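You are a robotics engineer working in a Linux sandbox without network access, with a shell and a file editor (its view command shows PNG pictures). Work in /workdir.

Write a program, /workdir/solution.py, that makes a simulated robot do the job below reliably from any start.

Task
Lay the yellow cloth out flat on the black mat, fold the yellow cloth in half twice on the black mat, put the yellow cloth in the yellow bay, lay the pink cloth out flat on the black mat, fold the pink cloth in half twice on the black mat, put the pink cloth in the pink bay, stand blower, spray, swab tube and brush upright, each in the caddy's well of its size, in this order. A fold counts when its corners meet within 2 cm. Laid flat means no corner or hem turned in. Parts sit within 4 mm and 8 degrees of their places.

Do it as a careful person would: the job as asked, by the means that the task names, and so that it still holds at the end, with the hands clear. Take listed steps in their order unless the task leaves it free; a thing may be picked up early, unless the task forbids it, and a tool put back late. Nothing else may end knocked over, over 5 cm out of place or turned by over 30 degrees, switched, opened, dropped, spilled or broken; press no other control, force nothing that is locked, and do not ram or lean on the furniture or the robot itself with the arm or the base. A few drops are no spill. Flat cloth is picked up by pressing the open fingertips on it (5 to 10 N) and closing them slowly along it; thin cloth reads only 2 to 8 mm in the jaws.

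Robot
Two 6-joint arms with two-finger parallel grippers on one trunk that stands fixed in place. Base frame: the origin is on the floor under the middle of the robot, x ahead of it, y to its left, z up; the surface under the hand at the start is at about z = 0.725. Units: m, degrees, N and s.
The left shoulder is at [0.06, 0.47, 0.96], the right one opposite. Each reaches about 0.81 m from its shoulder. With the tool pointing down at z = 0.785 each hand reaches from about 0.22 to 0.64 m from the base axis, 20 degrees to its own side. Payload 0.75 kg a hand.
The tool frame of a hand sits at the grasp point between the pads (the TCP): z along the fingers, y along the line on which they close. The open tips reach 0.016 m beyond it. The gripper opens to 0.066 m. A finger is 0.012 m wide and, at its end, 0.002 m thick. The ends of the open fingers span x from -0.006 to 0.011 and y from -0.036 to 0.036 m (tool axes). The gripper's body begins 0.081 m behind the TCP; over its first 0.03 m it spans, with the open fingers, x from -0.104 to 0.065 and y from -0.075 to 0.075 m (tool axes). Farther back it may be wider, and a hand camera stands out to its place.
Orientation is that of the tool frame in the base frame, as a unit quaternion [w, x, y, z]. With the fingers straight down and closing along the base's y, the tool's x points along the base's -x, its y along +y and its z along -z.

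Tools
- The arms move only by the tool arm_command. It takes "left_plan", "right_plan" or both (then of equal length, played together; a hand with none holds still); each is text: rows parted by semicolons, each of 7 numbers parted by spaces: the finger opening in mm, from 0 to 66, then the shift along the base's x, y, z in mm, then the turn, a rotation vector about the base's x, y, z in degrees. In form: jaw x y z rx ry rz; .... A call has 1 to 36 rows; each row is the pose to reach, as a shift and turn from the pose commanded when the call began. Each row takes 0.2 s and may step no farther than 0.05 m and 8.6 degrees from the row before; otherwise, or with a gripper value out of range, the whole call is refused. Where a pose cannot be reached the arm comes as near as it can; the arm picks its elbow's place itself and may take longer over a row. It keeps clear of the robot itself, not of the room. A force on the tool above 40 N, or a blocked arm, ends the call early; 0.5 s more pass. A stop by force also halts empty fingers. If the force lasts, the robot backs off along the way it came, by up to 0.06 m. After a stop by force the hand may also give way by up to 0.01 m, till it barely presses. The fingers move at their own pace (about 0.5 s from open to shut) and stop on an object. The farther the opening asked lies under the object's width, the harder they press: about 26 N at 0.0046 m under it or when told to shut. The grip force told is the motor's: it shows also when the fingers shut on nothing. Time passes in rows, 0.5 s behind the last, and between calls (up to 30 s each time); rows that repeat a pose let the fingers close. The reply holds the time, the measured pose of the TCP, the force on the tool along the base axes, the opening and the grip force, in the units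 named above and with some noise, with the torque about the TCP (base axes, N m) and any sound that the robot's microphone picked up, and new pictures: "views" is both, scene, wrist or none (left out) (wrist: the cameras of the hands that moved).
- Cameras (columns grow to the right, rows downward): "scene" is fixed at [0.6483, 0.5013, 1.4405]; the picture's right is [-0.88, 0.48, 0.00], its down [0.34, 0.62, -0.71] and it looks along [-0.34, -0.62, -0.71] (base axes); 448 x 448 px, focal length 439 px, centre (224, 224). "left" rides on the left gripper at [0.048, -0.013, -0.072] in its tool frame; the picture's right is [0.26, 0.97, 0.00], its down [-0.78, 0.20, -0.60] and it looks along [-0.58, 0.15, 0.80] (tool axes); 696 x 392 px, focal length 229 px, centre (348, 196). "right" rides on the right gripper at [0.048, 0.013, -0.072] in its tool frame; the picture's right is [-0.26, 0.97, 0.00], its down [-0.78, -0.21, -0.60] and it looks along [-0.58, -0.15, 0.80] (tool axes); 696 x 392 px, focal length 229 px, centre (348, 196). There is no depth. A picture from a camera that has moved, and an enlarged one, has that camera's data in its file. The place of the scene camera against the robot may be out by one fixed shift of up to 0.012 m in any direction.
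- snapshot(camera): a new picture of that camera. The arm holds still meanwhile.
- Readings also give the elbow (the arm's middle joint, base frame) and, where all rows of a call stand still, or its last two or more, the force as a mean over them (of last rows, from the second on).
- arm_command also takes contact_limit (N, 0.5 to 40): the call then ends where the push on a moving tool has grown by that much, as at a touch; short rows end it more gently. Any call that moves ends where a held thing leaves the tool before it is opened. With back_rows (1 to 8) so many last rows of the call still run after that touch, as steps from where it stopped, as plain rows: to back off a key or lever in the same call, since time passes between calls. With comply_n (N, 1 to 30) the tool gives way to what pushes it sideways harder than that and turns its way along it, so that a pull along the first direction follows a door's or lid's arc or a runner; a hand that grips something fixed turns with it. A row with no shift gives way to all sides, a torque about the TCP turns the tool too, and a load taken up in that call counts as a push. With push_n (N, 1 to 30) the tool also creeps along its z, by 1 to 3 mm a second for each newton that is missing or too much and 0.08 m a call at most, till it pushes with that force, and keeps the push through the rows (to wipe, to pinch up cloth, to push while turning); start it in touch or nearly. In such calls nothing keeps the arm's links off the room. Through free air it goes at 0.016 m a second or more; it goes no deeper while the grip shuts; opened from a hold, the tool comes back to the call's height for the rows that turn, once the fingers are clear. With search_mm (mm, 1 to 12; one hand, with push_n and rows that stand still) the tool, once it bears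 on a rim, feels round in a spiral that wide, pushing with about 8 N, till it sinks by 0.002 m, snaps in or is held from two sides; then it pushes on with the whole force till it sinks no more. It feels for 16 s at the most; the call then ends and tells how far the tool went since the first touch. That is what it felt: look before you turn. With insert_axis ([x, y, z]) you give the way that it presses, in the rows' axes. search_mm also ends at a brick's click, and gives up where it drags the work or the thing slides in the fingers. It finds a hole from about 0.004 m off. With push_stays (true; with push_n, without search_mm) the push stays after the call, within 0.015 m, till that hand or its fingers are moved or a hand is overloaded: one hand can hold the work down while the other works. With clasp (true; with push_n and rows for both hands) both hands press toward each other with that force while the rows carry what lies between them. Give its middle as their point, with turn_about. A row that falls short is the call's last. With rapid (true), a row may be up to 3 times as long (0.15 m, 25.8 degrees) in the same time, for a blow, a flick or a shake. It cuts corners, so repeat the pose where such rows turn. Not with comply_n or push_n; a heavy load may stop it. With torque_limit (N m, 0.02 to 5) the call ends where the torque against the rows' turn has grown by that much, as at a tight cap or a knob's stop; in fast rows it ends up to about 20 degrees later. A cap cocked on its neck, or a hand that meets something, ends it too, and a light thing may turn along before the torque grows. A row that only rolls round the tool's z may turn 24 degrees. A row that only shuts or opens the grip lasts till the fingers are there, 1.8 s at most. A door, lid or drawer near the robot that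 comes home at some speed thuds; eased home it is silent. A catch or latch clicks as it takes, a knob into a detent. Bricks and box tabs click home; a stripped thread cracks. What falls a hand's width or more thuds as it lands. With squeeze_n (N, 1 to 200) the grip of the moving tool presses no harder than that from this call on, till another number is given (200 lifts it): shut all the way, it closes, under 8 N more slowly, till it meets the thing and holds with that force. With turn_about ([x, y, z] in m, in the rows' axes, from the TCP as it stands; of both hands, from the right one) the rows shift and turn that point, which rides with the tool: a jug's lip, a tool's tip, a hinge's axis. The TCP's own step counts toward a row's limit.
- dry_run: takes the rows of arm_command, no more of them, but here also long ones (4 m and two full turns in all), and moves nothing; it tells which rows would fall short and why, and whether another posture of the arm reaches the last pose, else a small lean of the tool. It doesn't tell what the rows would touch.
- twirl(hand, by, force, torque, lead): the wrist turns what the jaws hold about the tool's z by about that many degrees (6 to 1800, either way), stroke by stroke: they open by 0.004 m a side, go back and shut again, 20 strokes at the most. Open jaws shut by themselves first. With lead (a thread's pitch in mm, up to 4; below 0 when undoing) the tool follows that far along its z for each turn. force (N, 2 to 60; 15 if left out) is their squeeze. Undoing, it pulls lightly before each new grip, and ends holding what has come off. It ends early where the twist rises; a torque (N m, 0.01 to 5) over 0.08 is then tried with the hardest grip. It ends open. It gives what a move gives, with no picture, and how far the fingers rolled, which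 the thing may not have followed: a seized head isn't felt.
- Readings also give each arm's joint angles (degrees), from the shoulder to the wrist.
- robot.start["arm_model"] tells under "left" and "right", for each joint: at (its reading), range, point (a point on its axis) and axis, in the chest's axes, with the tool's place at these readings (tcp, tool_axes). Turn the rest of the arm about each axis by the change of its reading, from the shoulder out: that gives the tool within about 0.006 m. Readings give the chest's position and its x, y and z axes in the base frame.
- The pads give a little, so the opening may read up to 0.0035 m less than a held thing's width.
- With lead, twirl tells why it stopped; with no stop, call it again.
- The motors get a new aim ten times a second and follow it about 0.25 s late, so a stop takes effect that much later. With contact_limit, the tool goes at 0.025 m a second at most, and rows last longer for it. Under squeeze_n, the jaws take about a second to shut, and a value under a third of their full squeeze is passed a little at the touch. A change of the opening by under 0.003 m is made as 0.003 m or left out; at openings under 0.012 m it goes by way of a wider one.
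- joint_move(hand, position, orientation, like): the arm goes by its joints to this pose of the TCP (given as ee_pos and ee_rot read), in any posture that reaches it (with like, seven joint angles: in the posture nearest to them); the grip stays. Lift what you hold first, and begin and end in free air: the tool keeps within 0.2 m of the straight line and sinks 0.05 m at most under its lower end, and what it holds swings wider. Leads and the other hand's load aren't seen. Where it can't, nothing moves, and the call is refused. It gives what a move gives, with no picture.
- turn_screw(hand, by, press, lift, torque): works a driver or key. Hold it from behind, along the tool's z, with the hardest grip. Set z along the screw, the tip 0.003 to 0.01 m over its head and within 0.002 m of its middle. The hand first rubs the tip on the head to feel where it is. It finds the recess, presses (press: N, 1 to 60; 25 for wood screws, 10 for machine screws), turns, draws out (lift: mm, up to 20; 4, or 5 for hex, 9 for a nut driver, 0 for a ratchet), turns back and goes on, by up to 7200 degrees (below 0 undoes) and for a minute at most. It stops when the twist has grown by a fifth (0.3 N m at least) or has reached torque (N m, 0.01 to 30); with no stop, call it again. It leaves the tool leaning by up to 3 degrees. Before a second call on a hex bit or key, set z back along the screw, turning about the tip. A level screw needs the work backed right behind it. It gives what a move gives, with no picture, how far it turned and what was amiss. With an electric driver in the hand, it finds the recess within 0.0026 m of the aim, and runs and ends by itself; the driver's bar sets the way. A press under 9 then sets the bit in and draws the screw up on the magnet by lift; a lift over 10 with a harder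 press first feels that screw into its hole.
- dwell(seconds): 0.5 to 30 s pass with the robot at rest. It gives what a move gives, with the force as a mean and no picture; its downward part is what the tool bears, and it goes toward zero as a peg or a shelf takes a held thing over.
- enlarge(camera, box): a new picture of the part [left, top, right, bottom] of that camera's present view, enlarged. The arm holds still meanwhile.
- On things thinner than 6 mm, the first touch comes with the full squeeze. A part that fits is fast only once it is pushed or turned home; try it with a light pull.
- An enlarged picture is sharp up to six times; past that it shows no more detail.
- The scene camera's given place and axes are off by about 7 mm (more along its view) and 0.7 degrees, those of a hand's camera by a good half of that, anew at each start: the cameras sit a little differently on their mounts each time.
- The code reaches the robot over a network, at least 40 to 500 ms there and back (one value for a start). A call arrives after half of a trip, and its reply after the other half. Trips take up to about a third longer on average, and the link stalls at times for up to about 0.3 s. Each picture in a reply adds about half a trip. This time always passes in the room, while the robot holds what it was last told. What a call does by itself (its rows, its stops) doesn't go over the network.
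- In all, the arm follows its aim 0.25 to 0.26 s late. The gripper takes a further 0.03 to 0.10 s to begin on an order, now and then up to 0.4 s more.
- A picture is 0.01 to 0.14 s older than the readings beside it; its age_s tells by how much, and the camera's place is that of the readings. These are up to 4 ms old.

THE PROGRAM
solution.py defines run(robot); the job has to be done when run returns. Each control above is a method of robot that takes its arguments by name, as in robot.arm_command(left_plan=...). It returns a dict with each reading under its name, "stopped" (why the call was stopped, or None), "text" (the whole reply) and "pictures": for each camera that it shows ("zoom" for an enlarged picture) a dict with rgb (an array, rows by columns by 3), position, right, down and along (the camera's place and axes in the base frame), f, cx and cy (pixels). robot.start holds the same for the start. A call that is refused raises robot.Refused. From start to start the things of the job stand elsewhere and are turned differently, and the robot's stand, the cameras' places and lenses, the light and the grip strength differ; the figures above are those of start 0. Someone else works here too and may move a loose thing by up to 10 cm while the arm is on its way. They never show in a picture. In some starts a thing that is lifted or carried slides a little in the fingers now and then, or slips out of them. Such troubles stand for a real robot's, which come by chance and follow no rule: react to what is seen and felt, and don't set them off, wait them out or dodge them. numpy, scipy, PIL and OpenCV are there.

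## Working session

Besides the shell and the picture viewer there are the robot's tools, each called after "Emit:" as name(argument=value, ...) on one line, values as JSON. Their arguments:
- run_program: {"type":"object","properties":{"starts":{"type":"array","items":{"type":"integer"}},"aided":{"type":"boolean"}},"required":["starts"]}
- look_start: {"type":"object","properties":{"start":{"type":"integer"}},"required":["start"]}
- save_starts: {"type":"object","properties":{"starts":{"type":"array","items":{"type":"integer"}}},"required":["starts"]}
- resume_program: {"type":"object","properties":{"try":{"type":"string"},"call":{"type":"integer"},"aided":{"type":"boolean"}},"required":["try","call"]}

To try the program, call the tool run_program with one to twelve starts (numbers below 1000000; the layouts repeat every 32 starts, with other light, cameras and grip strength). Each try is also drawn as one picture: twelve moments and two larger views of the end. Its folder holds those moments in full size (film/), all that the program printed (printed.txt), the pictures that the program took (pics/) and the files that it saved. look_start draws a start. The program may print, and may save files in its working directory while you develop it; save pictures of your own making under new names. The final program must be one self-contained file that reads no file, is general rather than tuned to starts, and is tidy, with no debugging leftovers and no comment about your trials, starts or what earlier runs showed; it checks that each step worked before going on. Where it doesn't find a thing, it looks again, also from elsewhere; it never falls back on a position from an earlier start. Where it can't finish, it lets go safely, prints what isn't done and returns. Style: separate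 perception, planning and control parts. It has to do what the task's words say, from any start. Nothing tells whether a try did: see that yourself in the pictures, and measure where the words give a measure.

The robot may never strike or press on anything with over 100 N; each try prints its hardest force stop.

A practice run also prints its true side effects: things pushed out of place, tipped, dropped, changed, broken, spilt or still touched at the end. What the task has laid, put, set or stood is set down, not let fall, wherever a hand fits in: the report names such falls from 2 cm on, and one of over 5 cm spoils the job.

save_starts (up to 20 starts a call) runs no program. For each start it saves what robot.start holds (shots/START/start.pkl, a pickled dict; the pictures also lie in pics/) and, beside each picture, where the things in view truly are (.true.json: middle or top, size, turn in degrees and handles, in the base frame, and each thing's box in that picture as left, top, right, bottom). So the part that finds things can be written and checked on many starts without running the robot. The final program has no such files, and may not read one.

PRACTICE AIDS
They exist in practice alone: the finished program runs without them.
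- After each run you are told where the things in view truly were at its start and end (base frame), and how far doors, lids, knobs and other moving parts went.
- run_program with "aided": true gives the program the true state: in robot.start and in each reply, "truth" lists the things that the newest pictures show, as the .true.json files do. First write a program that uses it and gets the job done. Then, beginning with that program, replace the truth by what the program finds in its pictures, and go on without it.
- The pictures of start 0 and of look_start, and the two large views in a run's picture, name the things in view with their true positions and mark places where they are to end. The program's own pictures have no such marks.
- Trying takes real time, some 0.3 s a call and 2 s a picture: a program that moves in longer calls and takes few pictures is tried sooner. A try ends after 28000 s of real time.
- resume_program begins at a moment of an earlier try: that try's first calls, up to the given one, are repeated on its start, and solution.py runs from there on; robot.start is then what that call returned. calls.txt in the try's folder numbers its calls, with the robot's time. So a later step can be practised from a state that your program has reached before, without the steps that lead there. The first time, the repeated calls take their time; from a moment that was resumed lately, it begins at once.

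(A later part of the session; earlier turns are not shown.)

View /workdir/view/a.png

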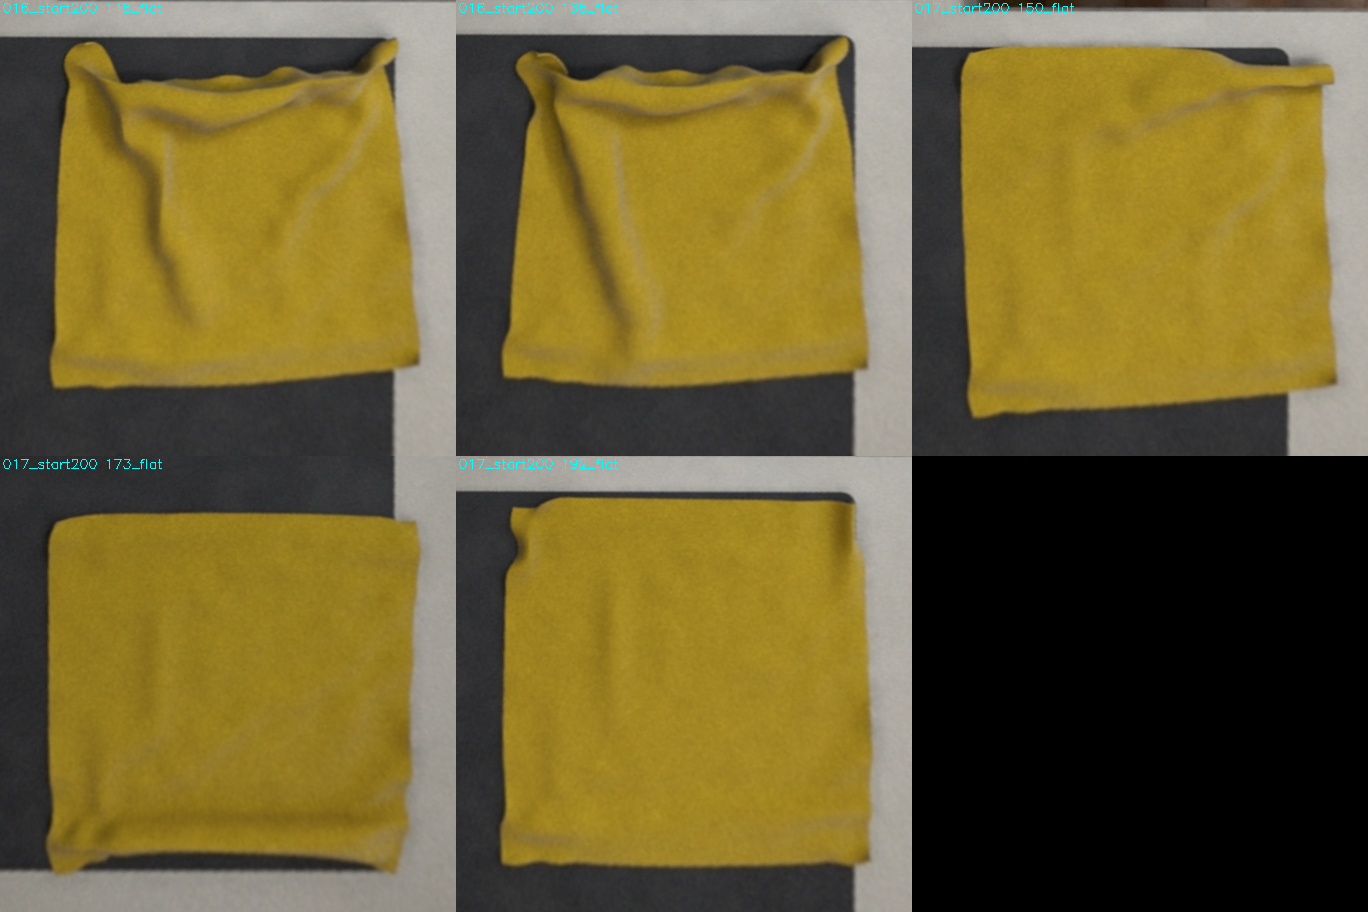

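```bash
cd /workdir && ls . src dev runs && wc -l src/* dev/*.py && cat src/a_geometry.py src/d_control.py
```

```text
.:
dev
pics
runs
shots
solution.py
src
start0
view

dev:
__pycache__
base.py
build.py
crop.py
dbg.py
fr.py
gfit.py
gfit2.py
last.sh
lg.py
locks
m.py
mont.py
ov.py
pnp.pkl
pnp.py
pnp2.pkl
runs.py
sol.py
t1.py
t2.py
t3.py
t4.py
tr.py
x1.py
x10.py
x11.py
x12.py
x2.py
x3.py
x4.py
x5.py
x6.py
x7.py
x8.py
x9.py
xlib.py

runs:
003_start0
004_start0
004_start14
004_start32
005_start0
006_start0
007_start0
008_start0
009_start0
010_start100
010_start101
010_start102
010_start103
010_start104
010_start105
011_start102
012_start102
013_start102
014_start200
014_start201
014_start202
014_start203
014_start204
014_start205
015_start200
016_start200
017_start200

src:
a_geometry.py
b_perception.py
b_perception2.py
c_planning.py
d_control.py
e_job.py
   175 src/a_geometry.py
   261 src/b_perception.py
   103 src/b_perception2.py
    99 src/c_planning.py
   154 src/d_control.py
    49 src/e_job.py
    80 dev/base.py
    14 dev/build.py
    14 dev/crop.py
    55 dev/dbg.py
    16 dev/fr.py
    22 dev/gfit.py
    37 dev/gfit2.py
     7 dev/lg.py
    11 dev/m.py
     9 dev/mont.py
    21 dev/ov.py
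    60 dev/pnp.py
    25 dev/runs.py
   898 dev/sol.py
    29 dev/t1.py
    23 dev/t2.py
    11 dev/t3.py
     9 dev/t4.py
     8 dev/tr.py
    10 dev/x1.py
    32 dev/x10.py
    18 dev/x11.py
    28 dev/x12.py
    14 dev/x2.py
    18 dev/x3.py
    18 dev/x4.py
     9 dev/x5.py
    25 dev/x6.py
    10 dev/x7.py
    15 dev/x8.py
    22 dev/x9.py
   208 dev/xlib.py
  2617 total
"""Lays out, folds and stows two cloths, then stands four tools in the caddy's wells.

Parts: geometry and kinematics, perception, planning, control, and the job itself.
All places are in the base frame (m), corrected by a calibration that the program
makes at the start from the outlines of the mat and the bays.
"""
import itertools
from dataclasses import dataclass, field

import cv2
import numpy as np
from scipy import ndimage
from scipy.optimize import least_squares
from scipy.spatial.transform import Rotation

HANDS = ("left", "right")

# Sizes of the things of the job.
TABLE_Z = 0.725
MAT_Z = 0.727
MAT_SIZE = np.array([0.3085, 0.3285])
CLOTH_Z = 0.729
BAY_Z = 0.7295
BAY_PITCH = 0.168
BAY_FRAME_INSIDE = 0.135

# Sizes of the gripper.
TIP_REACH = 0.016
FULL_OPEN = 66.0


# --------------------------------------------------------------------------------------
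# Geometry and kinematics
# --------------------------------------------------------------------------------------
UP = np.array([0.0, 0.0, 1.0])


def norm(v):
    return float(np.linalg.norm(v))


def unit(v):
    v = np.asarray(v, float)
    return v / max(norm(v), 1e-12)


def at_height(xy, z):
    return np.array([xy[0], xy[1], z], float)


def heading(v):
    return float(np.degrees(np.arctan2(v[1], v[0])))


def direction(degrees):
    return np.array([np.cos(np.radians(degrees)), np.sin(np.radians(degrees))])


def left_of(v):
    return np.array([-v[1], v[0]])


def wrap(degrees, period=360.0):
    return (degrees + period / 2) % period - period / 2


def turn(vector):
    """Rotation matrix of a rotation vector in radians."""
    return cv2.Rodrigues(np.asarray(vector, float))[0]


def turn_vector(matrix):
    return Rotation.from_matrix(matrix).as_rotvec()


def about_z(degrees):
    return turn([0, 0, np.radians(degrees)])


def about_y(degrees):
    return turn([0, np.radians(degrees), 0])


def tool_axes(yaw, lean=0.0, lean_toward=None):
    """Fingers down, the camera looking toward heading `yaw`, the fingers closing across
    it; the tips then lean by `lean` degrees toward that heading or another one."""
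    toward = yaw if lean_toward is None else lean_toward
    return about_z(toward) @ about_y(-lean) @ about_z(yaw - toward) @ about_y(180)


@dataclass
class Pose:
    p: np.ndarray
    R: np.ndarray

    def __matmul__(self, other):
        return Pose(self.p + self.R @ other.p, self.R @ other.R)

    def inverse(self):
        return Pose(-self.R.T @ self.p, self.R.T)

    def apply(self, points):
        return np.asarray(points) @ self.R.T + self.p

    def shifted(self, shift):
        return Pose(self.p + shift, self.R)

    def toward(self, other, share):
        spin = turn_vector(other.R @ self.R.T)
        return Pose(self.p + share * (other.p - self.p), turn(share * spin) @ self.R)

    def angle_to(self, other):
        return float(np.degrees(norm(turn_vector(other.R @ self.R.T))))

    @property
    def tip(self):
        return self.p + TIP_REACH * self.R[:, 2]


def tip_pose(tip, axes):
    """The tool pose that puts the fingertips at `tip`."""
    return Pose(np.asarray(tip, float) - TIP_REACH * axes[:, 2], axes)


def flat_pose(x, y, yaw):
    """A frame that lies in the table's plane (yaw in radians)."""
    return Pose(np.array([x, y, 0.0]), turn([0, 0, yaw]))


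class Kinematics:
    """One arm: a base turn, a shoulder and an elbow in one plane, and a spherical wrist."""

    MOVING = [0, 1, 3, 4, 5, 6]

    def __init__(self, model, chest):
        at = np.radians(model["at"])[self.MOVING]
        points = np.array(model["point"])[self.MOVING] + chest
        self.limits = np.radians(model["range"])[self.MOVING]
        self.shoulder, elbow, wrist = points[1], points[2], points[4]
        self.upper, self.fore = norm(elbow - self.shoulder), norm(wrist - elbow)
        self.hand = norm(np.array(model["tcp"]) + chest - wrist)
        self.bend = np.arccos(unit(elbow - self.shoulder)[2]) - at[1]
        self.sense = np.sign(model["axis"][0][2])

    def forward(self, q):
        base = turn([0, 0, self.sense * q[0]])
        fore = base @ turn([0, q[1] + q[2], 0])
        axes = fore @ turn([0, 0, self.sense * q[3]]) @ turn([0, q[4], 0]) @ turn([0, 0, self.sense * q[5]])
        upper = base @ [np.sin(q[1] + self.bend), 0, np.cos(q[1] + self.bend)]
        return Pose(self.shoulder + self.upper * upper + self.fore * fore[:, 2] + self.hand * axes[:, 2], axes)

    def inverse(self, pose):
        """Joint angles with the elbow up, and the length that the arm has to spare."""
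        reach = pose.p - self.hand * pose.R[:, 2] - self.shoulder
        span, swing = norm(reach), np.arctan2(reach[1], reach[0])
        inner = np.arccos(np.clip((self.upper ** 2 + span ** 2 - self.fore ** 2) / (2 * self.upper * span), -1, 1))
        outer = np.arccos(np.clip((self.fore ** 2 + span ** 2 - self.upper ** 2) / (2 * self.fore * span), -1, 1))
        slope = np.arccos(reach[2] / span)
        wrist = (turn([0, 0, swing]) @ turn([0, slope + outer, 0])).T @ pose.R
        side = 1.0 if wrist[0, 2] >= 0 else -1.0
        roll = np.arctan2(side * wrist[1, 2], side * wrist[0, 2])
        pitch = side * np.arccos(np.clip(wrist[2, 2], -1, 1))
        spin = np.arctan2(side * wrist[2, 1], -side * wrist[2, 0])
        shoulder = slope - inner - self.bend
        q = np.array([self.sense * swing, shoulder, slope + outer - shoulder, self.sense * roll, pitch, self.sense * spin])
        lowest = min(slope, self.limits[1, 1] + self.bend)
        elbow = self.upper * np.array([np.sin(lowest), np.cos(lowest)])
        return q, self.fore - norm(np.array([np.hypot(*reach[:2]), reach[2]]) - elbow)

    def reaches(self, pose, spare=0.012):
        """Whether the pose is in reach, away from the joints' ends and a straight wrist."""
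        q, left_over = self.inverse(pose)
        margin = np.radians([5, 0, 5, 100, 5, 12])
        inside = np.all(q >= self.limits[:, 0] + margin) and np.all(q <= self.limits[:, 1] - margin)
        return bool(left_over >= spare and inside and q[4] > np.radians(12))


# --------------------------------------------------------------------------------------
# Control: the arms and the cameras
# --------------------------------------------------------------------------------------
ROW_TIME = 0.2
JOINT_LAG = np.radians([0.12, 0.6, 0.3, 0.0, 0.0, 0.0])
TRIM_LIMIT = np.array([0.025] * 3 + [0.06] * 3)
STIFFNESS = 1400.0


class Unfinished(Exception):
    """A step of the job cannot be done."""


class Rig:
    """Moves the hands to calibrated poses. It keeps track of the commanded pose, since the
    robot's rows count from there, and trims away what the soft joints lag behind it."""

    def __init__(self, robot):
        self.robot, self.reading = robot, robot.start
        chest = np.array(robot.start["chest position"])
        self.kinematics = {hand: Kinematics(robot.start["arm_model"][hand], chest) for hand in HANDS}
        self.calibration = Calibration(self.kinematics, robot.start)
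        self.commanded = {hand: read_pose(self.reading, hand) for hand in HANDS}
        self.aim = {hand: self.pose(hand) for hand in HANDS}
        self.trim = {hand: np.zeros(6) for hand in HANDS}
        self.leaning = {hand: np.zeros(6) for hand in HANDS}
        self.jaw = {hand: min(1000 * self.reading[hand + "_width"], FULL_OPEN) for hand in HANDS}

    def pose(self, hand):
        """Where the tool truly is."""
        return self.calibration.correction(hand, joint_angles(self.reading, hand)) @ read_pose(self.reading, hand)

    def width(self, hand):
        return self.reading[hand + "_width"]

    def force(self, hand):
        return np.array(self.reading.get(hand + "_mean force", self.reading[hand + "_ft_force"]))

    def joints_for(self, hand, pose):
        return self.kinematics[hand].inverse(self.calibration.as_read(hand, pose))[0]

    def command_for(self, hand, pose):
        """The command that leads the pose by what the joints' friction will hold back."""
        arm, read = self.kinematics[hand], self.calibration.as_read(hand, pose)
        q = arm.inverse(read)[0]
        ahead = arm.forward(q + JOINT_LAG * self.leaning[hand]) @ arm.forward(q).inverse() @ read
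        return Pose(ahead.p + self.trim[hand][:3], turn(self.trim[hand][3:]) @ ahead.R)

    def lean_into(self, hand, before, after):
        """Notes which way each joint last moves on the way between two poses."""
        share = max(0.0, 1 - 0.015 / max(norm(after.p - before.p), 0.002 * before.angle_to(after), 1e-6))
        change = self.joints_for(hand, after) - self.joints_for(hand, before.toward(after, share))
        self.leaning[hand] = np.clip(self.leaning[hand] + change / np.radians(0.2), -1, 1)

    def play(self, rows, **options):
        """Sends rows of (commanded pose, opening) for each hand. Gives why it stopped, if it did."""
        count = len(next(iter(rows.values())))
        for first in range(0, count, 36):
            plans = {}
            for hand, part in rows.items():
                origin = self.commanded[hand]
                numbers = [(jaw, *(1000 * (pose.p - origin.p)), *np.degrees(turn_vector(pose.R @ origin.R.T)))
                           for pose, jaw in part[first:first + 36]]
                plans[hand + "_plan"] = "; ".join(" ".join(f"{v:.3f}" for v in row) for row in numbers)
            self.reading = self.robot.arm_command(**plans, **options)
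            for hand, part in rows.items():
                self.commanded[hand], self.jaw[hand] = part[first:first + 36][-1]
            if self.reading["stopped"]:
                dbg("STOP", self.reading["stopped"], self.reading["text"][:300])  #dbg
                for hand in rows:
                    self.commanded[hand], self.aim[hand] = read_pose(self.reading, hand), self.pose(hand)
                    self.trim[hand] = np.zeros(6)
                return self.reading["stopped"]
        return None

    def follow(self, paths, speed=0.2, jaws=None, pause=0, **options):
        """Takes the hands together through their lists of poses, at `speed` at the most."""
        paths = {hand: path if isinstance(path, list) else [path] for hand, path in paths.items()}
        jaws = {**self.jaw, **(jaws or {})}
        marks, lengths = {hand: [self.commanded[hand]] for hand in paths}, [0.0]
        for goals in zip(*paths.values()):
            for hand, goal in zip(paths, goals):
                self.lean_into(hand, self.aim[hand], goal)
                self.aim[hand] = goal
            goals = {hand: self.command_for(hand, self.aim[hand]) for hand in paths}
            lengths.append(lengths[-1] + 1e-6 + max(
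                max(norm(goal.p - marks[hand][-1].p) / min(speed * ROW_TIME, 0.048), marks[hand][-1].angle_to(goal) / 8.2)
                for hand, goal in goals.items()))
            for hand, goal in goals.items():
                marks[hand].append(goal)
        count = int(np.ceil(lengths[-1]))
        shares = np.interp(np.linspace(0, lengths[-1], count + 1)[1:], lengths, np.arange(len(lengths)))
        legs = np.minimum(shares.astype(int), len(lengths) - 2)
        rows = {hand: [(poses[leg].toward(poses[leg + 1], share - leg), jaws[hand]) for leg, share in zip(legs, shares)]
                + [(poses[-1], jaws[hand])] * pause for hand, poses in marks.items()}
        return self.play(rows, **options)

    def travel(self, goals, over=0.84, **options):
        """Takes empty hands to their goals: up to the height `over`, across by the joints,
        so that no wrist runs into its end, and down."""
        paths = {}
        for hand, goal in goals.items():
            start, end = (pose.shifted(max(0.0, over - pose.tip[2]) * UP) for pose in (self.aim[hand], goal))
            paths[hand] = joint_path(self.kinematics[hand], start, end) + [goal]
        return self.follow(paths, speed=0.24, **options)

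    def miss(self, hand):
        """Shift and turn from where the tool is to where it was aimed."""
        pose, aim = self.pose(hand), self.aim[hand]
        return np.concatenate([aim.p - pose.p, turn_vector(aim.R @ pose.R.T)])

    def settle(self, hands, within=0.0015, tries=4, axes=(1, 1, 1)):
        """Trims the command till the tools rest at their aims. Gives whether they do."""
        weights = np.array([*axes, 1, 1, 1], float)
        for _ in range(tries):
            off = [hand for hand in hands if norm(self.miss(hand)[:3] * axes) > within
                   or norm(self.miss(hand)[3:]) > np.radians(1.5)]
            if not off:
                return True
            for hand in off:
                miss = weights * self.miss(hand)
                self.lean_into(hand, self.aim[hand].shifted(-miss[:3]), self.aim[hand])
                self.trim[hand] = np.clip(self.trim[hand] + 0.6 * miss, -TRIM_LIMIT, TRIM_LIMIT)
            if self.follow({hand: self.aim[hand] for hand in off}, pause=1):
                return False
        return all(norm(self.miss(hand)[:3] * axes) <= within for hand in hands)

    def grip(self, jaws, rows=1, **options):
        """Changes the openings evenly over so many rows; the hands hold still."""
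        return self.play({hand: [(self.commanded[hand], self.jaw[hand] + (jaw - self.jaw[hand]) * (k + 1) / rows)
                                 for k in range(rows)] for hand, jaw in jaws.items()}, **options)

    def press(self, hands, force, deepest=0.012):
        """Lowers the hands, which are just over the surface, till each bears on it with `force`."""
        sunk = {hand: 0.0 for hand in hands}
        for _ in range(5):
            steps = {hand: np.clip((force - self.force(hand)[2]) / STIFFNESS, -0.004, deepest - sunk[hand]) for hand in hands}
            steps = {hand: step for hand, step in steps.items() if abs(step) > 0.001}
            if not steps:
                break
            for hand, step in steps.items():
                sunk[hand] += step
                self.aim[hand] = self.aim[hand].shifted(-step * UP)
            self.play({hand: [(self.commanded[hand].shifted(-step * UP), self.jaw[hand])] * 3 for hand, step in steps.items()})

    def look(self, camera, box=None):
        """A new view of a camera, or of the part `box` of its picture, enlarged."""
        if box is None:
            picture = self.robot.snapshot(camera=camera)["pictures"][camera]
        else:
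            picture = self.robot.enlarge(camera=camera, box=[int(v) for v in box])["pictures"]["zoom"]
        return View(picture, camera, self.calibration, self.reading)
```

```bash
cd /workdir && cat src/b_perception.py
```

```text
# --------------------------------------------------------------------------------------
# Perception: cameras and calibration
# --------------------------------------------------------------------------------------
class Calibration:
    """What is amiss in the readings: for each arm its joints' zeros, its stand and its
    camera's mount; for the scene camera its mount; and the places of mat and caddy."""

    SPREAD = {"joints": np.radians([1.5, 1, 1, 3, 2, 2]), "stand": [0.002] * 3,
              "mount": [0.005] * 3 + [0.007] * 3, "scene": [0.012] * 3 + [0.015] * 3, "place": [0.2, 0.2, 0.5]}

    def __init__(self, kinematics, start):
        self.kinematics = kinematics
        self.in_tool = {hand: read_pose(start, hand).inverse() @ camera_pose(start["pictures"][hand]) for hand in HANDS}
        self.values = {(hand, part): np.zeros(len(self.SPREAD[part]))
                       for hand in HANDS for part in ("joints", "stand", "mount")}
        self.values["scene", "scene"] = np.zeros(6)

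    def correction(self, hand, q):
        """The motion that takes a pose as read at these joint angles to the true one."""
        arm = self.kinematics[hand]
        true = arm.forward(q + self.values[hand, "joints"]).shifted(self.values[hand, "stand"])
        return true @ arm.forward(q).inverse()

    def as_read(self, hand, pose):
        """The pose that the arm reads when its tool is truly at `pose`."""
        q, _ = self.kinematics[hand].inverse(pose.shifted(-self.values[hand, "stand"]))
        return self.correction(hand, q - self.values[hand, "joints"]).inverse() @ pose

    def mount(self, camera):
        error = self.values[camera, "scene" if camera == "scene" else "mount"]
        return Pose(error[:3], turn(error[3:]))

    def camera_in_tool(self, hand):
        return self.in_tool[hand] @ self.mount(hand)

    def place(self, thing):
        return flat_pose(*self.values[thing, "place"])


class View:
    """A picture with its camera's calibrated pose (x right, y down, z along the view)."""

    def __init__(self, picture, camera, calibration, reading):
        self.rgb, self.camera, self.calibration = picture["rgb"], camera, calibration
        self.f, self.centre = picture["f"], np.array([picture["cx"], picture["cy"]]) - 0.5
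        self.as_read = camera_pose(picture)
        if camera != "scene":
            self.joints, self.opening = joint_angles(reading, camera), reading[camera + "_width"]
        self.update()

    def update(self):
        self.pose = self.as_read @ self.calibration.mount(self.camera)
        if self.camera != "scene":
            self.pose = self.calibration.correction(self.camera, self.joints) @ self.pose

    def project(self, points, pose=None):
        """Pixels and depths of points."""
        pose = pose or self.pose
        local = (np.asarray(points) - pose.p) @ pose.R
        return self.centre + self.f * local[..., :2] / np.maximum(local[..., 2:], 1e-3), local[..., 2]

    def rays(self, pixels):
        flat = (np.asarray(pixels, float) - self.centre) / self.f
        return np.concatenate([flat, np.ones_like(flat[..., :1])], axis=-1) @ self.pose.R.T

    def on_level(self, pixels, z):
        rays = self.rays(pixels)
        return self.pose.p + rays * (z - self.pose.p[2]) / np.minimum(rays[..., 2:], -1e-3)

    def free(self, margin=4):
        """Mask of the pixels that the hand's own fingers do not cover."""
        covered = np.zeros(self.rgb.shape[:2], np.uint8)
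        if self.camera != "scene":
            camera = self.calibration.camera_in_tool(self.camera)
            for side in (-1, 1):
                for section in zip(FINGER_SECTIONS, FINGER_SECTIONS[1:]):
                    corners = np.array([(x, side * (self.opening / 2 + y), z) for z, xs, ys in section
                                        for x in xs for y in ys])
                    shares = np.linspace(0, 1, 9)[:, None, None, None]
                    pixels, depth = self.project((corners[:, None] * shares + corners * (1 - shares)).reshape(-1, 3), camera)
                    if (depth > 0.004).any():
                        cv2.fillConvexPoly(covered, cv2.convexHull(pixels[depth > 0.004].astype(np.int32)), 1)
            covered = cv2.dilate(covered, cv2.getStructuringElement(cv2.MORPH_ELLIPSE, (2 * margin + 1,) * 2))
        return covered == 0


# Cross-sections of a finger: z, the span in x and the span outward from its pad (tool axes).
FINGER_SECTIONS = [(0.0165, (-0.0065, 0.0065), (0.0, 0.003)), (-0.042, (-0.020, 0.019), (0.0, 0.022)),
                   (-0.048, (-0.03, 0.026), (0.0, 0.024)), (-0.060, (-0.04, 0.033), (0.0, 0.024)),
                   (-0.081, (-0.06, 0.033), (0.0, 0.024))]


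def joint_angles(reading, hand):
    return np.radians(reading[hand + "_joint angles"])[Kinematics.MOVING]


def camera_pose(picture):
    axes = np.stack([picture["right"], picture["down"], picture["along"]], axis=1)
    return Pose(np.array(picture["position"], float), Rotation.from_matrix(axes).as_matrix())


def read_pose(reading, hand):
    w, x, y, z = reading[hand + "_ee_rot"]
    return Pose(np.array(reading[hand + "_ee_pos"], float), Rotation.from_quat([x, y, z, w]).as_matrix())


@dataclass
class Grid:
    """A plan of part of the table: rows run along the base's x, columns along its y."""

    low: np.ndarray
    high: np.ndarray
    step: float

    @property
    def shape(self):
        return tuple(np.ceil((np.asarray(self.high) - self.low) / self.step).astype(int))

    def places(self, cells):
        return self.low + np.asarray(cells, float) * self.step

    def cells(self, places):
        return (np.asarray(places)[..., :2] - self.low) / self.step

    def points(self, z):
        flat = self.places(np.moveaxis(np.indices(self.shape), 0, -1))
        return np.concatenate([flat, np.broadcast_to(z, self.shape)[..., None]], axis=-1)

    def sample(self, view, image, z, usable=None):
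        """An image of the view as it would look from above, and where it is known."""
        pixels, depth = view.project(self.points(z))
        pixels = pixels.astype(np.float32)
        usable = view.free() if usable is None else usable
        known = cv2.remap(usable.astype(np.uint8), pixels, None, cv2.INTER_NEAREST) > 0
        return cv2.remap(image, pixels, None, cv2.INTER_LINEAR, borderMode=cv2.BORDER_REPLICATE), known & (depth > 0.02)


def colour_strength(rgb, colour):
    """How strongly each pixel shows a colour: about 0 on grey, 0.3 and more on the colour."""
    r, g, b = np.moveaxis(cv2.GaussianBlur(rgb.astype(np.float32), (0, 0), 0.7), -1, 0)
    excess = {"yellow": np.minimum(g - b - 0.25 * r, 3 * (g - 0.55 * r)) * 0.7,
              "pink": np.minimum(r - g - 0.08 * r, 4 * (b - g) + 0.35 * r)}[colour]
    return excess / (np.maximum(np.maximum(r, g), b) + 15)


def brightness(rgb):
    return np.log(cv2.GaussianBlur(rgb.astype(np.float32).mean(axis=2), (0, 0), 0.7) + 10)


@dataclass
class Outline:
    """Points along straight edges of a thing, in its own frame, with the direction in
    which the named channel of the picture rises across them."""

    thing: str
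    channel: str
    points: np.ndarray
    outward: np.ndarray


def square_outline(thing, channel, centre, size, z, count):
    points, outward = [], []
    for axis, side in itertools.product((0, 1), (-1, 1)):
        normal, along = np.eye(3)[axis] * side, np.eye(3)[1 - axis]
        steps = np.linspace(-1, 1, count)[:, None] * (size[1 - axis] / 2 - 0.014)
        points.append(at_height(centre, z) + normal * size[axis] / 2 + steps * along)
        outward.append(np.tile(normal, (count, 1)))
    return Outline(thing, channel, np.concatenate(points), np.concatenate(outward))


BAY_CENTRES = {"yellow": np.array([-BAY_PITCH / 2, 0.0]), "pink": np.array([BAY_PITCH / 2, 0.0])}
OUTLINES = [square_outline("mat", "bright", (0, 0), MAT_SIZE, MAT_Z, 30)] + [
    square_outline("caddy", colour, centre, [BAY_FRAME_INSIDE] * 2, BAY_Z, 10) for colour, centre in BAY_CENTRES.items()]


def channel_of(rgb, name):
    return brightness(rgb) * 0.5 if name == "bright" else colour_strength(rgb, name)


def search_place(view, thing):
    """Rough place (x, y, yaw) of the mat or the caddy in one view, and the contrast of
    its outline there, by trying all places and turns."""
    grid = Grid(np.array([0.05, -0.9]), np.array([0.95, 0.5]), 0.005)
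    outlines = [outline for outline in OUTLINES if outline.thing == thing]
    plans = []
    for outline in outlines:
        plan, known = grid.sample(view, channel_of(view.rgb, outline.channel), outline.points[0, 2], view.free(20))
        plans.append(np.where(known, cv2.GaussianBlur(plan, (0, 0), 0.8), np.nan))
    best, pad = (0.0, None), 60
    plans = [np.pad(plan, pad, constant_values=np.nan) for plan in plans]
    rows, columns = grid.shape
    for yaw in np.radians(np.arange(-90, 90, 5) if thing == "mat" else np.arange(-180, 180, 5)):
        frame, total, count = flat_pose(0, 0, yaw), np.zeros(grid.shape, np.float32), 0
        for outline, plan in zip(outlines, plans):
            for point, outward in zip(outline.points[1::3], outline.outward[1::3]):
                outer, inner = (pad + np.round(frame.apply(point + outward * gap)[:2] / grid.step).astype(int)
                                for gap in (0.008, -0.016))
                rise = (plan[outer[0]:outer[0] + rows, outer[1]:outer[1] + columns]
                        - plan[inner[0]:inner[0] + rows, inner[1]:inner[1] + columns])
                total += np.clip(np.nan_to_num(rise), -0.3, 0.3)
                count += 1
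        cell = np.unravel_index(total.argmax(), total.shape)
        if total[cell] / count > best[0]:
            best = (float(total[cell] / count), np.array([*grid.places(cell), yaw]))
    return best


def match_edges(view, outline, reach):
    """Seeks each point's edge within `reach` pixels. Gives points, pixels and normals."""
    frame = view.calibration.place(outline.thing)
    pixels, depth = view.project(frame.apply(outline.points))
    along = view.project(frame.apply(outline.points + 1e-3 * np.cross(UP, outline.outward)))[0] - pixels
    across = view.project(frame.apply(outline.points + 1e-3 * outline.outward))[0] - pixels
    normals = along[:, ::-1] * [1, -1] / (np.linalg.norm(along, axis=1, keepdims=True) + 1e-9)
    normals *= np.sign((normals * across).sum(axis=1, keepdims=True))
    steps = np.arange(-reach - 2, reach + 2.01, 0.5)
    lines = np.moveaxis((pixels[:, None] + normals[:, None] * steps[:, None])[..., ::-1], -1, 0)
    usable = ndimage.map_coordinates(view.free(max(4, int(reach))).astype(np.uint8), lines, order=0) > 0
    values = ndimage.map_coordinates(channel_of(view.rgb, outline.channel), lines, order=1, mode="nearest")
    linear = np.exp(2 * values) if outline.channel == "bright" else values
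    clear = usable[:, 4:] & usable[:, :-4]
    rise, strength = (np.where(clear, v[:, 4:] - v[:, :-4], 0.0) for v in (linear, values))
    peak, row = np.clip(rise.argmax(axis=1), 1, rise.shape[1] - 2), np.arange(len(rise))
    before, top, after = (rise[row, peak + k] for k in (-1, 0, 1))
    good = (depth > 0.03) & (strength[row, peak] > 0.1) & (before > 0) & (after > 0) & (top >= np.maximum(before, after))
    offset = steps[2:-2][peak] + 0.25 * (before - after) / np.minimum(before - 2 * top + after, -1e-9)
    return outline.points[good], (pixels + normals * offset[:, None])[good], normals[good]


def fit_outlines(calibration, views, unknowns, reaches, outlines=OUTLINES):
    """Adjusts the named values so that the outlines fall on their edges in the views.
    Gives the number of edge points that then fit within a pixel."""
    outlines = [outline for outline in outlines if (outline.thing, "place") in calibration.values]
    spread = np.concatenate([calibration.SPREAD[part] for _, part in unknowns])
    expected = np.concatenate([calibration.values[key] * (key[1] == "place") for key in unknowns])
    ends = np.cumsum([len(calibration.values[key]) for key in unknowns])[:-1]

    def misses(scaled, matches):
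        calibration.values.update(zip(unknowns, np.split(expected + scaled * spread, ends)))
        for view in views:
            view.update()
        frames = {outline.thing: calibration.place(outline.thing) for outline in outlines}
        return np.concatenate([((view.project(frames[thing].apply(points))[0] - pixels) * normals).sum(axis=1)
                               for view, thing, points, pixels, normals in matches])

    scaled = (np.concatenate([calibration.values[key] for key in unknowns]) - expected) / spread
    for reach in reaches:
        for view in views:
            view.update()
        matches = [(view, outline.thing, *match_edges(view, outline, reach)) for view in views for outline in outlines]
        scale = max(reach / 5, 0.4)
        for _ in range(3):
            miss = misses(scaled, matches)
            weight = 1 / np.sqrt(1 + (miss / scale) ** 2) / max(scale, 1.0)
            slope = np.stack([(misses(scaled + 1e-4 * step, matches) - miss) / 1e-4 for step in np.eye(len(scaled))], axis=1)
            slope *= weight[:, None]
            scaled = scaled - np.linalg.solve(slope.T @ slope + np.eye(len(scaled)), slope.T @ (miss * weight) + scaled)
        miss = misses(scaled, matches)
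    return int((np.abs(miss) < 1.0).sum())
```

```bash
cd /workdir && cat src/b_perception2.py src/c_planning.py src/e_job.py
```

```text
# --------------------------------------------------------------------------------------
# Perception: the cloths
# --------------------------------------------------------------------------------------
@dataclass
class Corner:
    """A convex point of a silhouette, with the directions in which its two edges leave it."""

    point: np.ndarray
    ahead: np.ndarray
    behind: np.ndarray
    crookedness: float
    index: int

    @property
    def inward(self):
        return unit(self.ahead + self.behind)

    @property
    def angle(self):
        return float(np.degrees(np.arccos(np.clip(self.ahead @ self.behind, -1, 1))))


def fit_line(points):
    """Middle, direction (from the first point to the last) and scatter of points on a line."""
    middle = points.mean(axis=0)
    _, spread, axes = np.linalg.svd(points - middle, full_matrices=False)
    return middle, axes[0] * np.sign(axes[0] @ (points[-1] - points[0])), spread[1] / np.sqrt(len(points))


def crossing(a, along_a, b, along_b):
    return a + along_a * np.linalg.lstsq(np.stack([along_a, -along_b], axis=1), b - a, rcond=None)[0][0]


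class Silhouette:
    """The shape of a cloth seen from above. Its rim runs anticlockwise, a point each mm."""

    def __init__(self, grid, mask, known):
        self.grid, self.mask = grid, mask
        cells = max(cv2.findContours(mask.astype(np.uint8), cv2.RETR_EXTERNAL, cv2.CHAIN_APPROX_NONE)[0], key=len)[:, 0, ::-1]
        unknown = cv2.dilate(np.pad(~known, 1, constant_values=True).astype(np.uint8), np.ones((7, 7), np.uint8))[1:-1, 1:-1]
        self.hidden = float(unknown[cells[:, 0], cells[:, 1]].sum() * grid.step)
        rim = ndimage.gaussian_filter1d(grid.places(cells), 1.5, axis=0, mode="wrap")
        if np.sum(rim[:, 0] * np.roll(rim[:, 1], -1) - rim[:, 1] * np.roll(rim[:, 0], -1)) < 0:
            rim = rim[::-1]
        run = np.concatenate([[0], np.cumsum(np.linalg.norm(np.diff(rim, axis=0), axis=1))])
        self.rim = np.stack([np.interp(np.arange(0, run[-1], 0.001), run, rim[:, k]) for k in (0, 1)], axis=1)
        self.area = float(mask.sum() * grid.step ** 2)
        self.centre = grid.places(np.argwhere(mask).mean(axis=0))
        self.corners = self.find_corners()

    def stretch(self, first, last):
        """The rim's points from one index to another, in that order."""
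        return self.rim[np.arange(first, last, 1 if last > first else -1) % len(self.rim)]

    def find_corners(self, arm=22):
        ahead, behind = np.roll(self.rim, -arm, axis=0) - self.rim, self.rim - np.roll(self.rim, arm, axis=0)
        bend = np.arctan2(behind[:, 0] * ahead[:, 1] - behind[:, 1] * ahead[:, 0], (behind * ahead).sum(axis=1))
        peaks = (bend == ndimage.maximum_filter1d(bend, 2 * arm + 1, mode="wrap")) & (bend > np.radians(24))
        corners = []
        for index in np.flatnonzero(peaks):
            (a, ahead, off_a), (b, behind, off_b) = (fit_line(self.stretch(index + 5 * way, index + 40 * way)) for way in (1, -1))
            point = crossing(a, ahead, b, behind)
            blunt = norm(point - self.rim[index])
            corners.append(Corner(point if blunt < 0.005 else self.rim[index], ahead, behind,
                                  max(off_a, off_b, 0.2 * blunt), int(index)))
        return corners

    def covers(self, places):
        cells = np.moveaxis(self.grid.cells(places), -1, 0)
        return ndimage.map_coordinates(self.mask.astype(np.uint8), cells.reshape(2, -1), order=0).reshape(cells.shape[1:]) > 0

    def section(self, place, along, reach):
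        """From where to where the cloth lies on a line through `place`, within `reach` of it."""
        steps = np.arange(-reach, reach, 0.001)
        runs, count = ndimage.label(self.covers(place + steps[:, None] * along))
        if not count:
            return 0.0, 0.0
        run = steps[runs == runs[np.where(runs > 0, np.abs(steps), np.inf).argmin()]]
        return float(run[0]), float(run[-1])

    def extent(self, along):
        return float((self.rim @ along).min()), float((self.rim @ along).max())


def largest_patch(mask):
    mask = ndimage.binary_fill_holes(cv2.morphologyEx(mask.astype(np.uint8), cv2.MORPH_OPEN, np.ones((3, 3), np.uint8)))
    patches, count = ndimage.label(mask)
    return patches == 1 + np.bincount(patches.ravel(), minlength=2)[1:].argmax()


def cloth_silhouette(view, colour, grid, z=CLOTH_Z, barred=False):
    """The largest patch of the colour outside the barred cells, or None."""
    strength, known = grid.sample(view, colour_strength(view.rgb, colour), z)
    allowed = known & ~np.asarray(barred)
    core = largest_patch((strength > 0.12) & allowed)
    if core.sum() * grid.step ** 2 < 0.003:
        return None
    distance = ndimage.distance_transform_edt(~core) * grid.step
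    around = np.median(np.clip(strength[(distance > 0.005) & (distance < 0.015)], -0.12, 0.05))
    mask = (strength > (np.median(strength[core]) + around) / 2) & allowed & (distance < 0.02)
    return Silhouette(grid, largest_patch(mask), known)


# --------------------------------------------------------------------------------------
# Planning: poses from which to look
# --------------------------------------------------------------------------------------
REST = {"left": Pose(np.array([0.33, 0.33, 1.02]), tool_axes(-25)), "right": Pose(np.array([0.35, -0.47, 1.02]), tool_axes(0))}


def radial(arm, place):
    """Heading from the arm's shoulder to a place."""
    return heading(np.asarray(place)[:2] - arm.shoulder[:2])


def within_reach(arm, pose):
    """The pose, drawn toward the shoulder as far as it takes to reach it."""
    for _ in range(40):
        if arm.inverse(pose)[1] >= 0.015:
            break
        pose = pose.shifted(at_height(-0.01 * direction(radial(arm, pose.p)), 0.0))
    return pose


def joint_path(arm, start, end, count=8):
    """Poses on the way on which the joints turn evenly, never lower than its ends."""
    start, end = within_reach(arm, start), within_reach(arm, end)
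    first, last = arm.inverse(start)[0], arm.inverse(end)[0]
    poses = [arm.forward(first + share * (last - first)) for share in np.linspace(0, 1, count)]
    return [pose.shifted(max(0.0, min(start.tip[2], end.tip[2]) - pose.tip[2]) * UP) for pose in poses]


# The hand as balls (x, y, z in the tool frame, radius).
HAND_BALLS = np.array([(0, 0, -0.01, 0.03), (0, -0.025, -0.055, 0.03), (0, 0.025, -0.055, 0.03), (0, -0.05, -0.1, 0.035),
                       (0, 0.05, -0.1, 0.035), (-0.075, 0, -0.105, 0.038), (-0.03, 0, -0.11, 0.04), (0.04, 0, -0.09, 0.03),
                       (0, 0, -0.15, 0.045), (0, 0, -0.21, 0.045)])


def hands_gap(one, other):
    """The least distance between two hands at these poses."""
    apart = np.linalg.norm(one.apply(HAND_BALLS[:, :3])[:, None] - other.apply(HAND_BALLS[:, :3]), axis=2)
    return float((apart - HAND_BALLS[:, 3] - HAND_BALLS[:, 3:]).min())


def calibration_poses(arm, target):
    """Poses that show the target with the arm's joints at well varied angles."""
    outward = radial(arm, target)
    table = [(0, 5, 0, 0.32), (40, 22, 90, 0.30), (-10, 25, 40, 0.20), (-50, 25, -30, 0.27), (-35, 25, -90, 0.31),
             (5, 22, -100, 0.21), (50, 12, -160, 0.27), (15, 28, 0, 0.33), (-30, 10, 150, 0.24)]
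    poses = []
    for yaw, lean, toward, distance in table:
        axes = tool_axes(outward + yaw, lean, outward + toward)
        poses.append(within_reach(arm, Pose(at_height(target, TABLE_Z) - distance * axes[:, 2], axes)))
    return poses


def viewing_pose(arm, sample, points, heights=(0.48, 0.42, 0.36, 0.30)):
    """The pose whose camera sees most of the points past the open fingers, and most
    squarely from above. `sample` is any view of that camera with open fingers."""
    free, camera = sample.free(8), sample.calibration.camera_in_tool(sample.camera)
    free[:6] = free[-6:] = free[:, :6] = free[:, -6:] = False
    middle, size = points.mean(axis=0), np.array(free.shape[::-1]) - 1
    outward, found = radial(arm, middle), []
    sights = [np.append((np.array([column, row]) - sample.centre) / sample.f, 1.0)
              for column in (250, 300, 350, 400, 450) for row in (60, 90, 120, 160)]
    for yaw, lean in itertools.product(range(-60, 61, 20), range(-10, 41, 10)):
        axes = tool_axes(outward + yaw, lean, outward)
        for sight, height in itertools.product(sights, heights):
            ray = unit(axes @ camera.R @ sight)
            if ray[2] < -0.6:
                eye = Pose(middle + ray * height / ray[2], axes @ camera.R)
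                columns, rows = np.clip(sample.project(points, eye)[0], 0, size).astype(int).T
                merit = 4 * free[rows, columns].mean() - np.arccos(-ray[2]) - 0.001 * abs(yaw) - 0.2 * height
                found.append((merit, eye))
    for _, eye in sorted(found, key=lambda entry: -entry[0]):
        if arm.reaches(eye @ camera.inverse()):
            return eye @ camera.inverse()
    raise Unfinished("no pose was found from which to look")


def hanging_pose(arm, tip, yaw):
    """The fingertips at `tip`, leaning outward no more than it takes to get there."""
    for lean in range(0, 81, 2):
        pose = tip_pose(tip, tool_axes(yaw, lean, radial(arm, tip)))
        if arm.inverse(pose)[1] >= 0.015:
            break
    return pose


def pinching_poses(arm, tip, closing):
    """Poses in reach with both fingertips on the surface at `tip`, closing along the
    heading `closing`; the handiest first."""
    found = []
    for yaw in (closing + 90, closing - 90):
        twist = abs(wrap(yaw - radial(arm, tip)))
        for lean in range(0, 41, 2):
            pose = tip_pose(tip, tool_axes(yaw, lean if twist < 90 else -0.7 * lean))
            if arm.reaches(pose) and arm.reaches(pose.shifted(0.03 * UP)):
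                found.append((lean + 0.1 * twist, pose))
                break
    return sorted(found, key=lambda entry: entry[0])


# --------------------------------------------------------------------------------------
# The job: finding one's bearings
# --------------------------------------------------------------------------------------
def rest(rig, *hands):
    rig.follow({hand: REST[hand] for hand in hands})


def find_mat_and_caddy(rig):
    """Rough places of both, from as many viewpoints as it takes."""
    found, arm = {}, rig.kinematics["right"]
    for spot in [(0.42, -0.2), (0.35, -0.05), (0.38, -0.4), (0.55, -0.25), (0.3, -0.25)]:
        pose = within_reach(arm, Pose(at_height(spot, 1.06), tool_axes(10)))
        rig.follow({"right": pose}, jaws={"right": 0}, pause=1)
        view = rig.look("right")
        for thing in ("mat", "caddy"):
            contrast, place = search_place(view, thing)
            dbg(thing, contrast, place)  #dbg
            if contrast > found.get(thing, (0.1,))[0]:
                found[thing] = (contrast, place)
        if len(found) == 2:
            return view, {thing: place for thing, (_, place) in found.items()}
    raise Unfinished("the mat and the caddy were not both found")


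def calibrate(rig):
    """Fits both arms' errors and the places of mat and caddy to pictures from many poses."""
    calibration = rig.calibration
    rest(rig, "left")
    first, places = find_mat_and_caddy(rig)
    calibration.values.update({(thing, "place"): place for thing, place in places.items()})
    views, world = {"right": [first], "left": []}, [("mat", "place"), ("caddy", "place")]
    errors = {hand: [(hand, part) for part in ("joints", "mount", "stand")] for hand in HANDS}
    for hand, share in (("right", 0.35), ("left", -0.15)):
        target = (1 - share) * places["mat"][:2] + share * places["caddy"][:2]
        for pose in calibration_poses(rig.kinematics[hand], target):
            rig.follow({hand: pose}, jaws={hand: 0}, pause=1)
            views[hand].append(rig.look(hand))
        rest(rig, hand)
        for count, reaches in ((1, (28, 14, 6)), (3, (20, 8)), (6, (14, 5)), (len(views[hand]), (10, 4))):
            fit_outlines(calibration, views[hand][:count], errors[hand] + world * (hand == "right"), reaches)
    fit_outlines(calibration, views["left"] + views["right"], errors["left"] + errors["right"] + world, (4, 2))
    for hand in HANDS:
        rig.aim[hand] = rig.pose(hand)
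        fitting = fit_outlines(calibration, views[hand], errors[hand], (2,))
        dbg(hand, fitting, [np.round(calibration.values[k] * (57.3 if k[1] == "joints" else 1000), 1) for k in errors[hand] + world])  #dbg
        if fitting < 300:
            raise Unfinished(f"the {hand} camera could not be calibrated")
```

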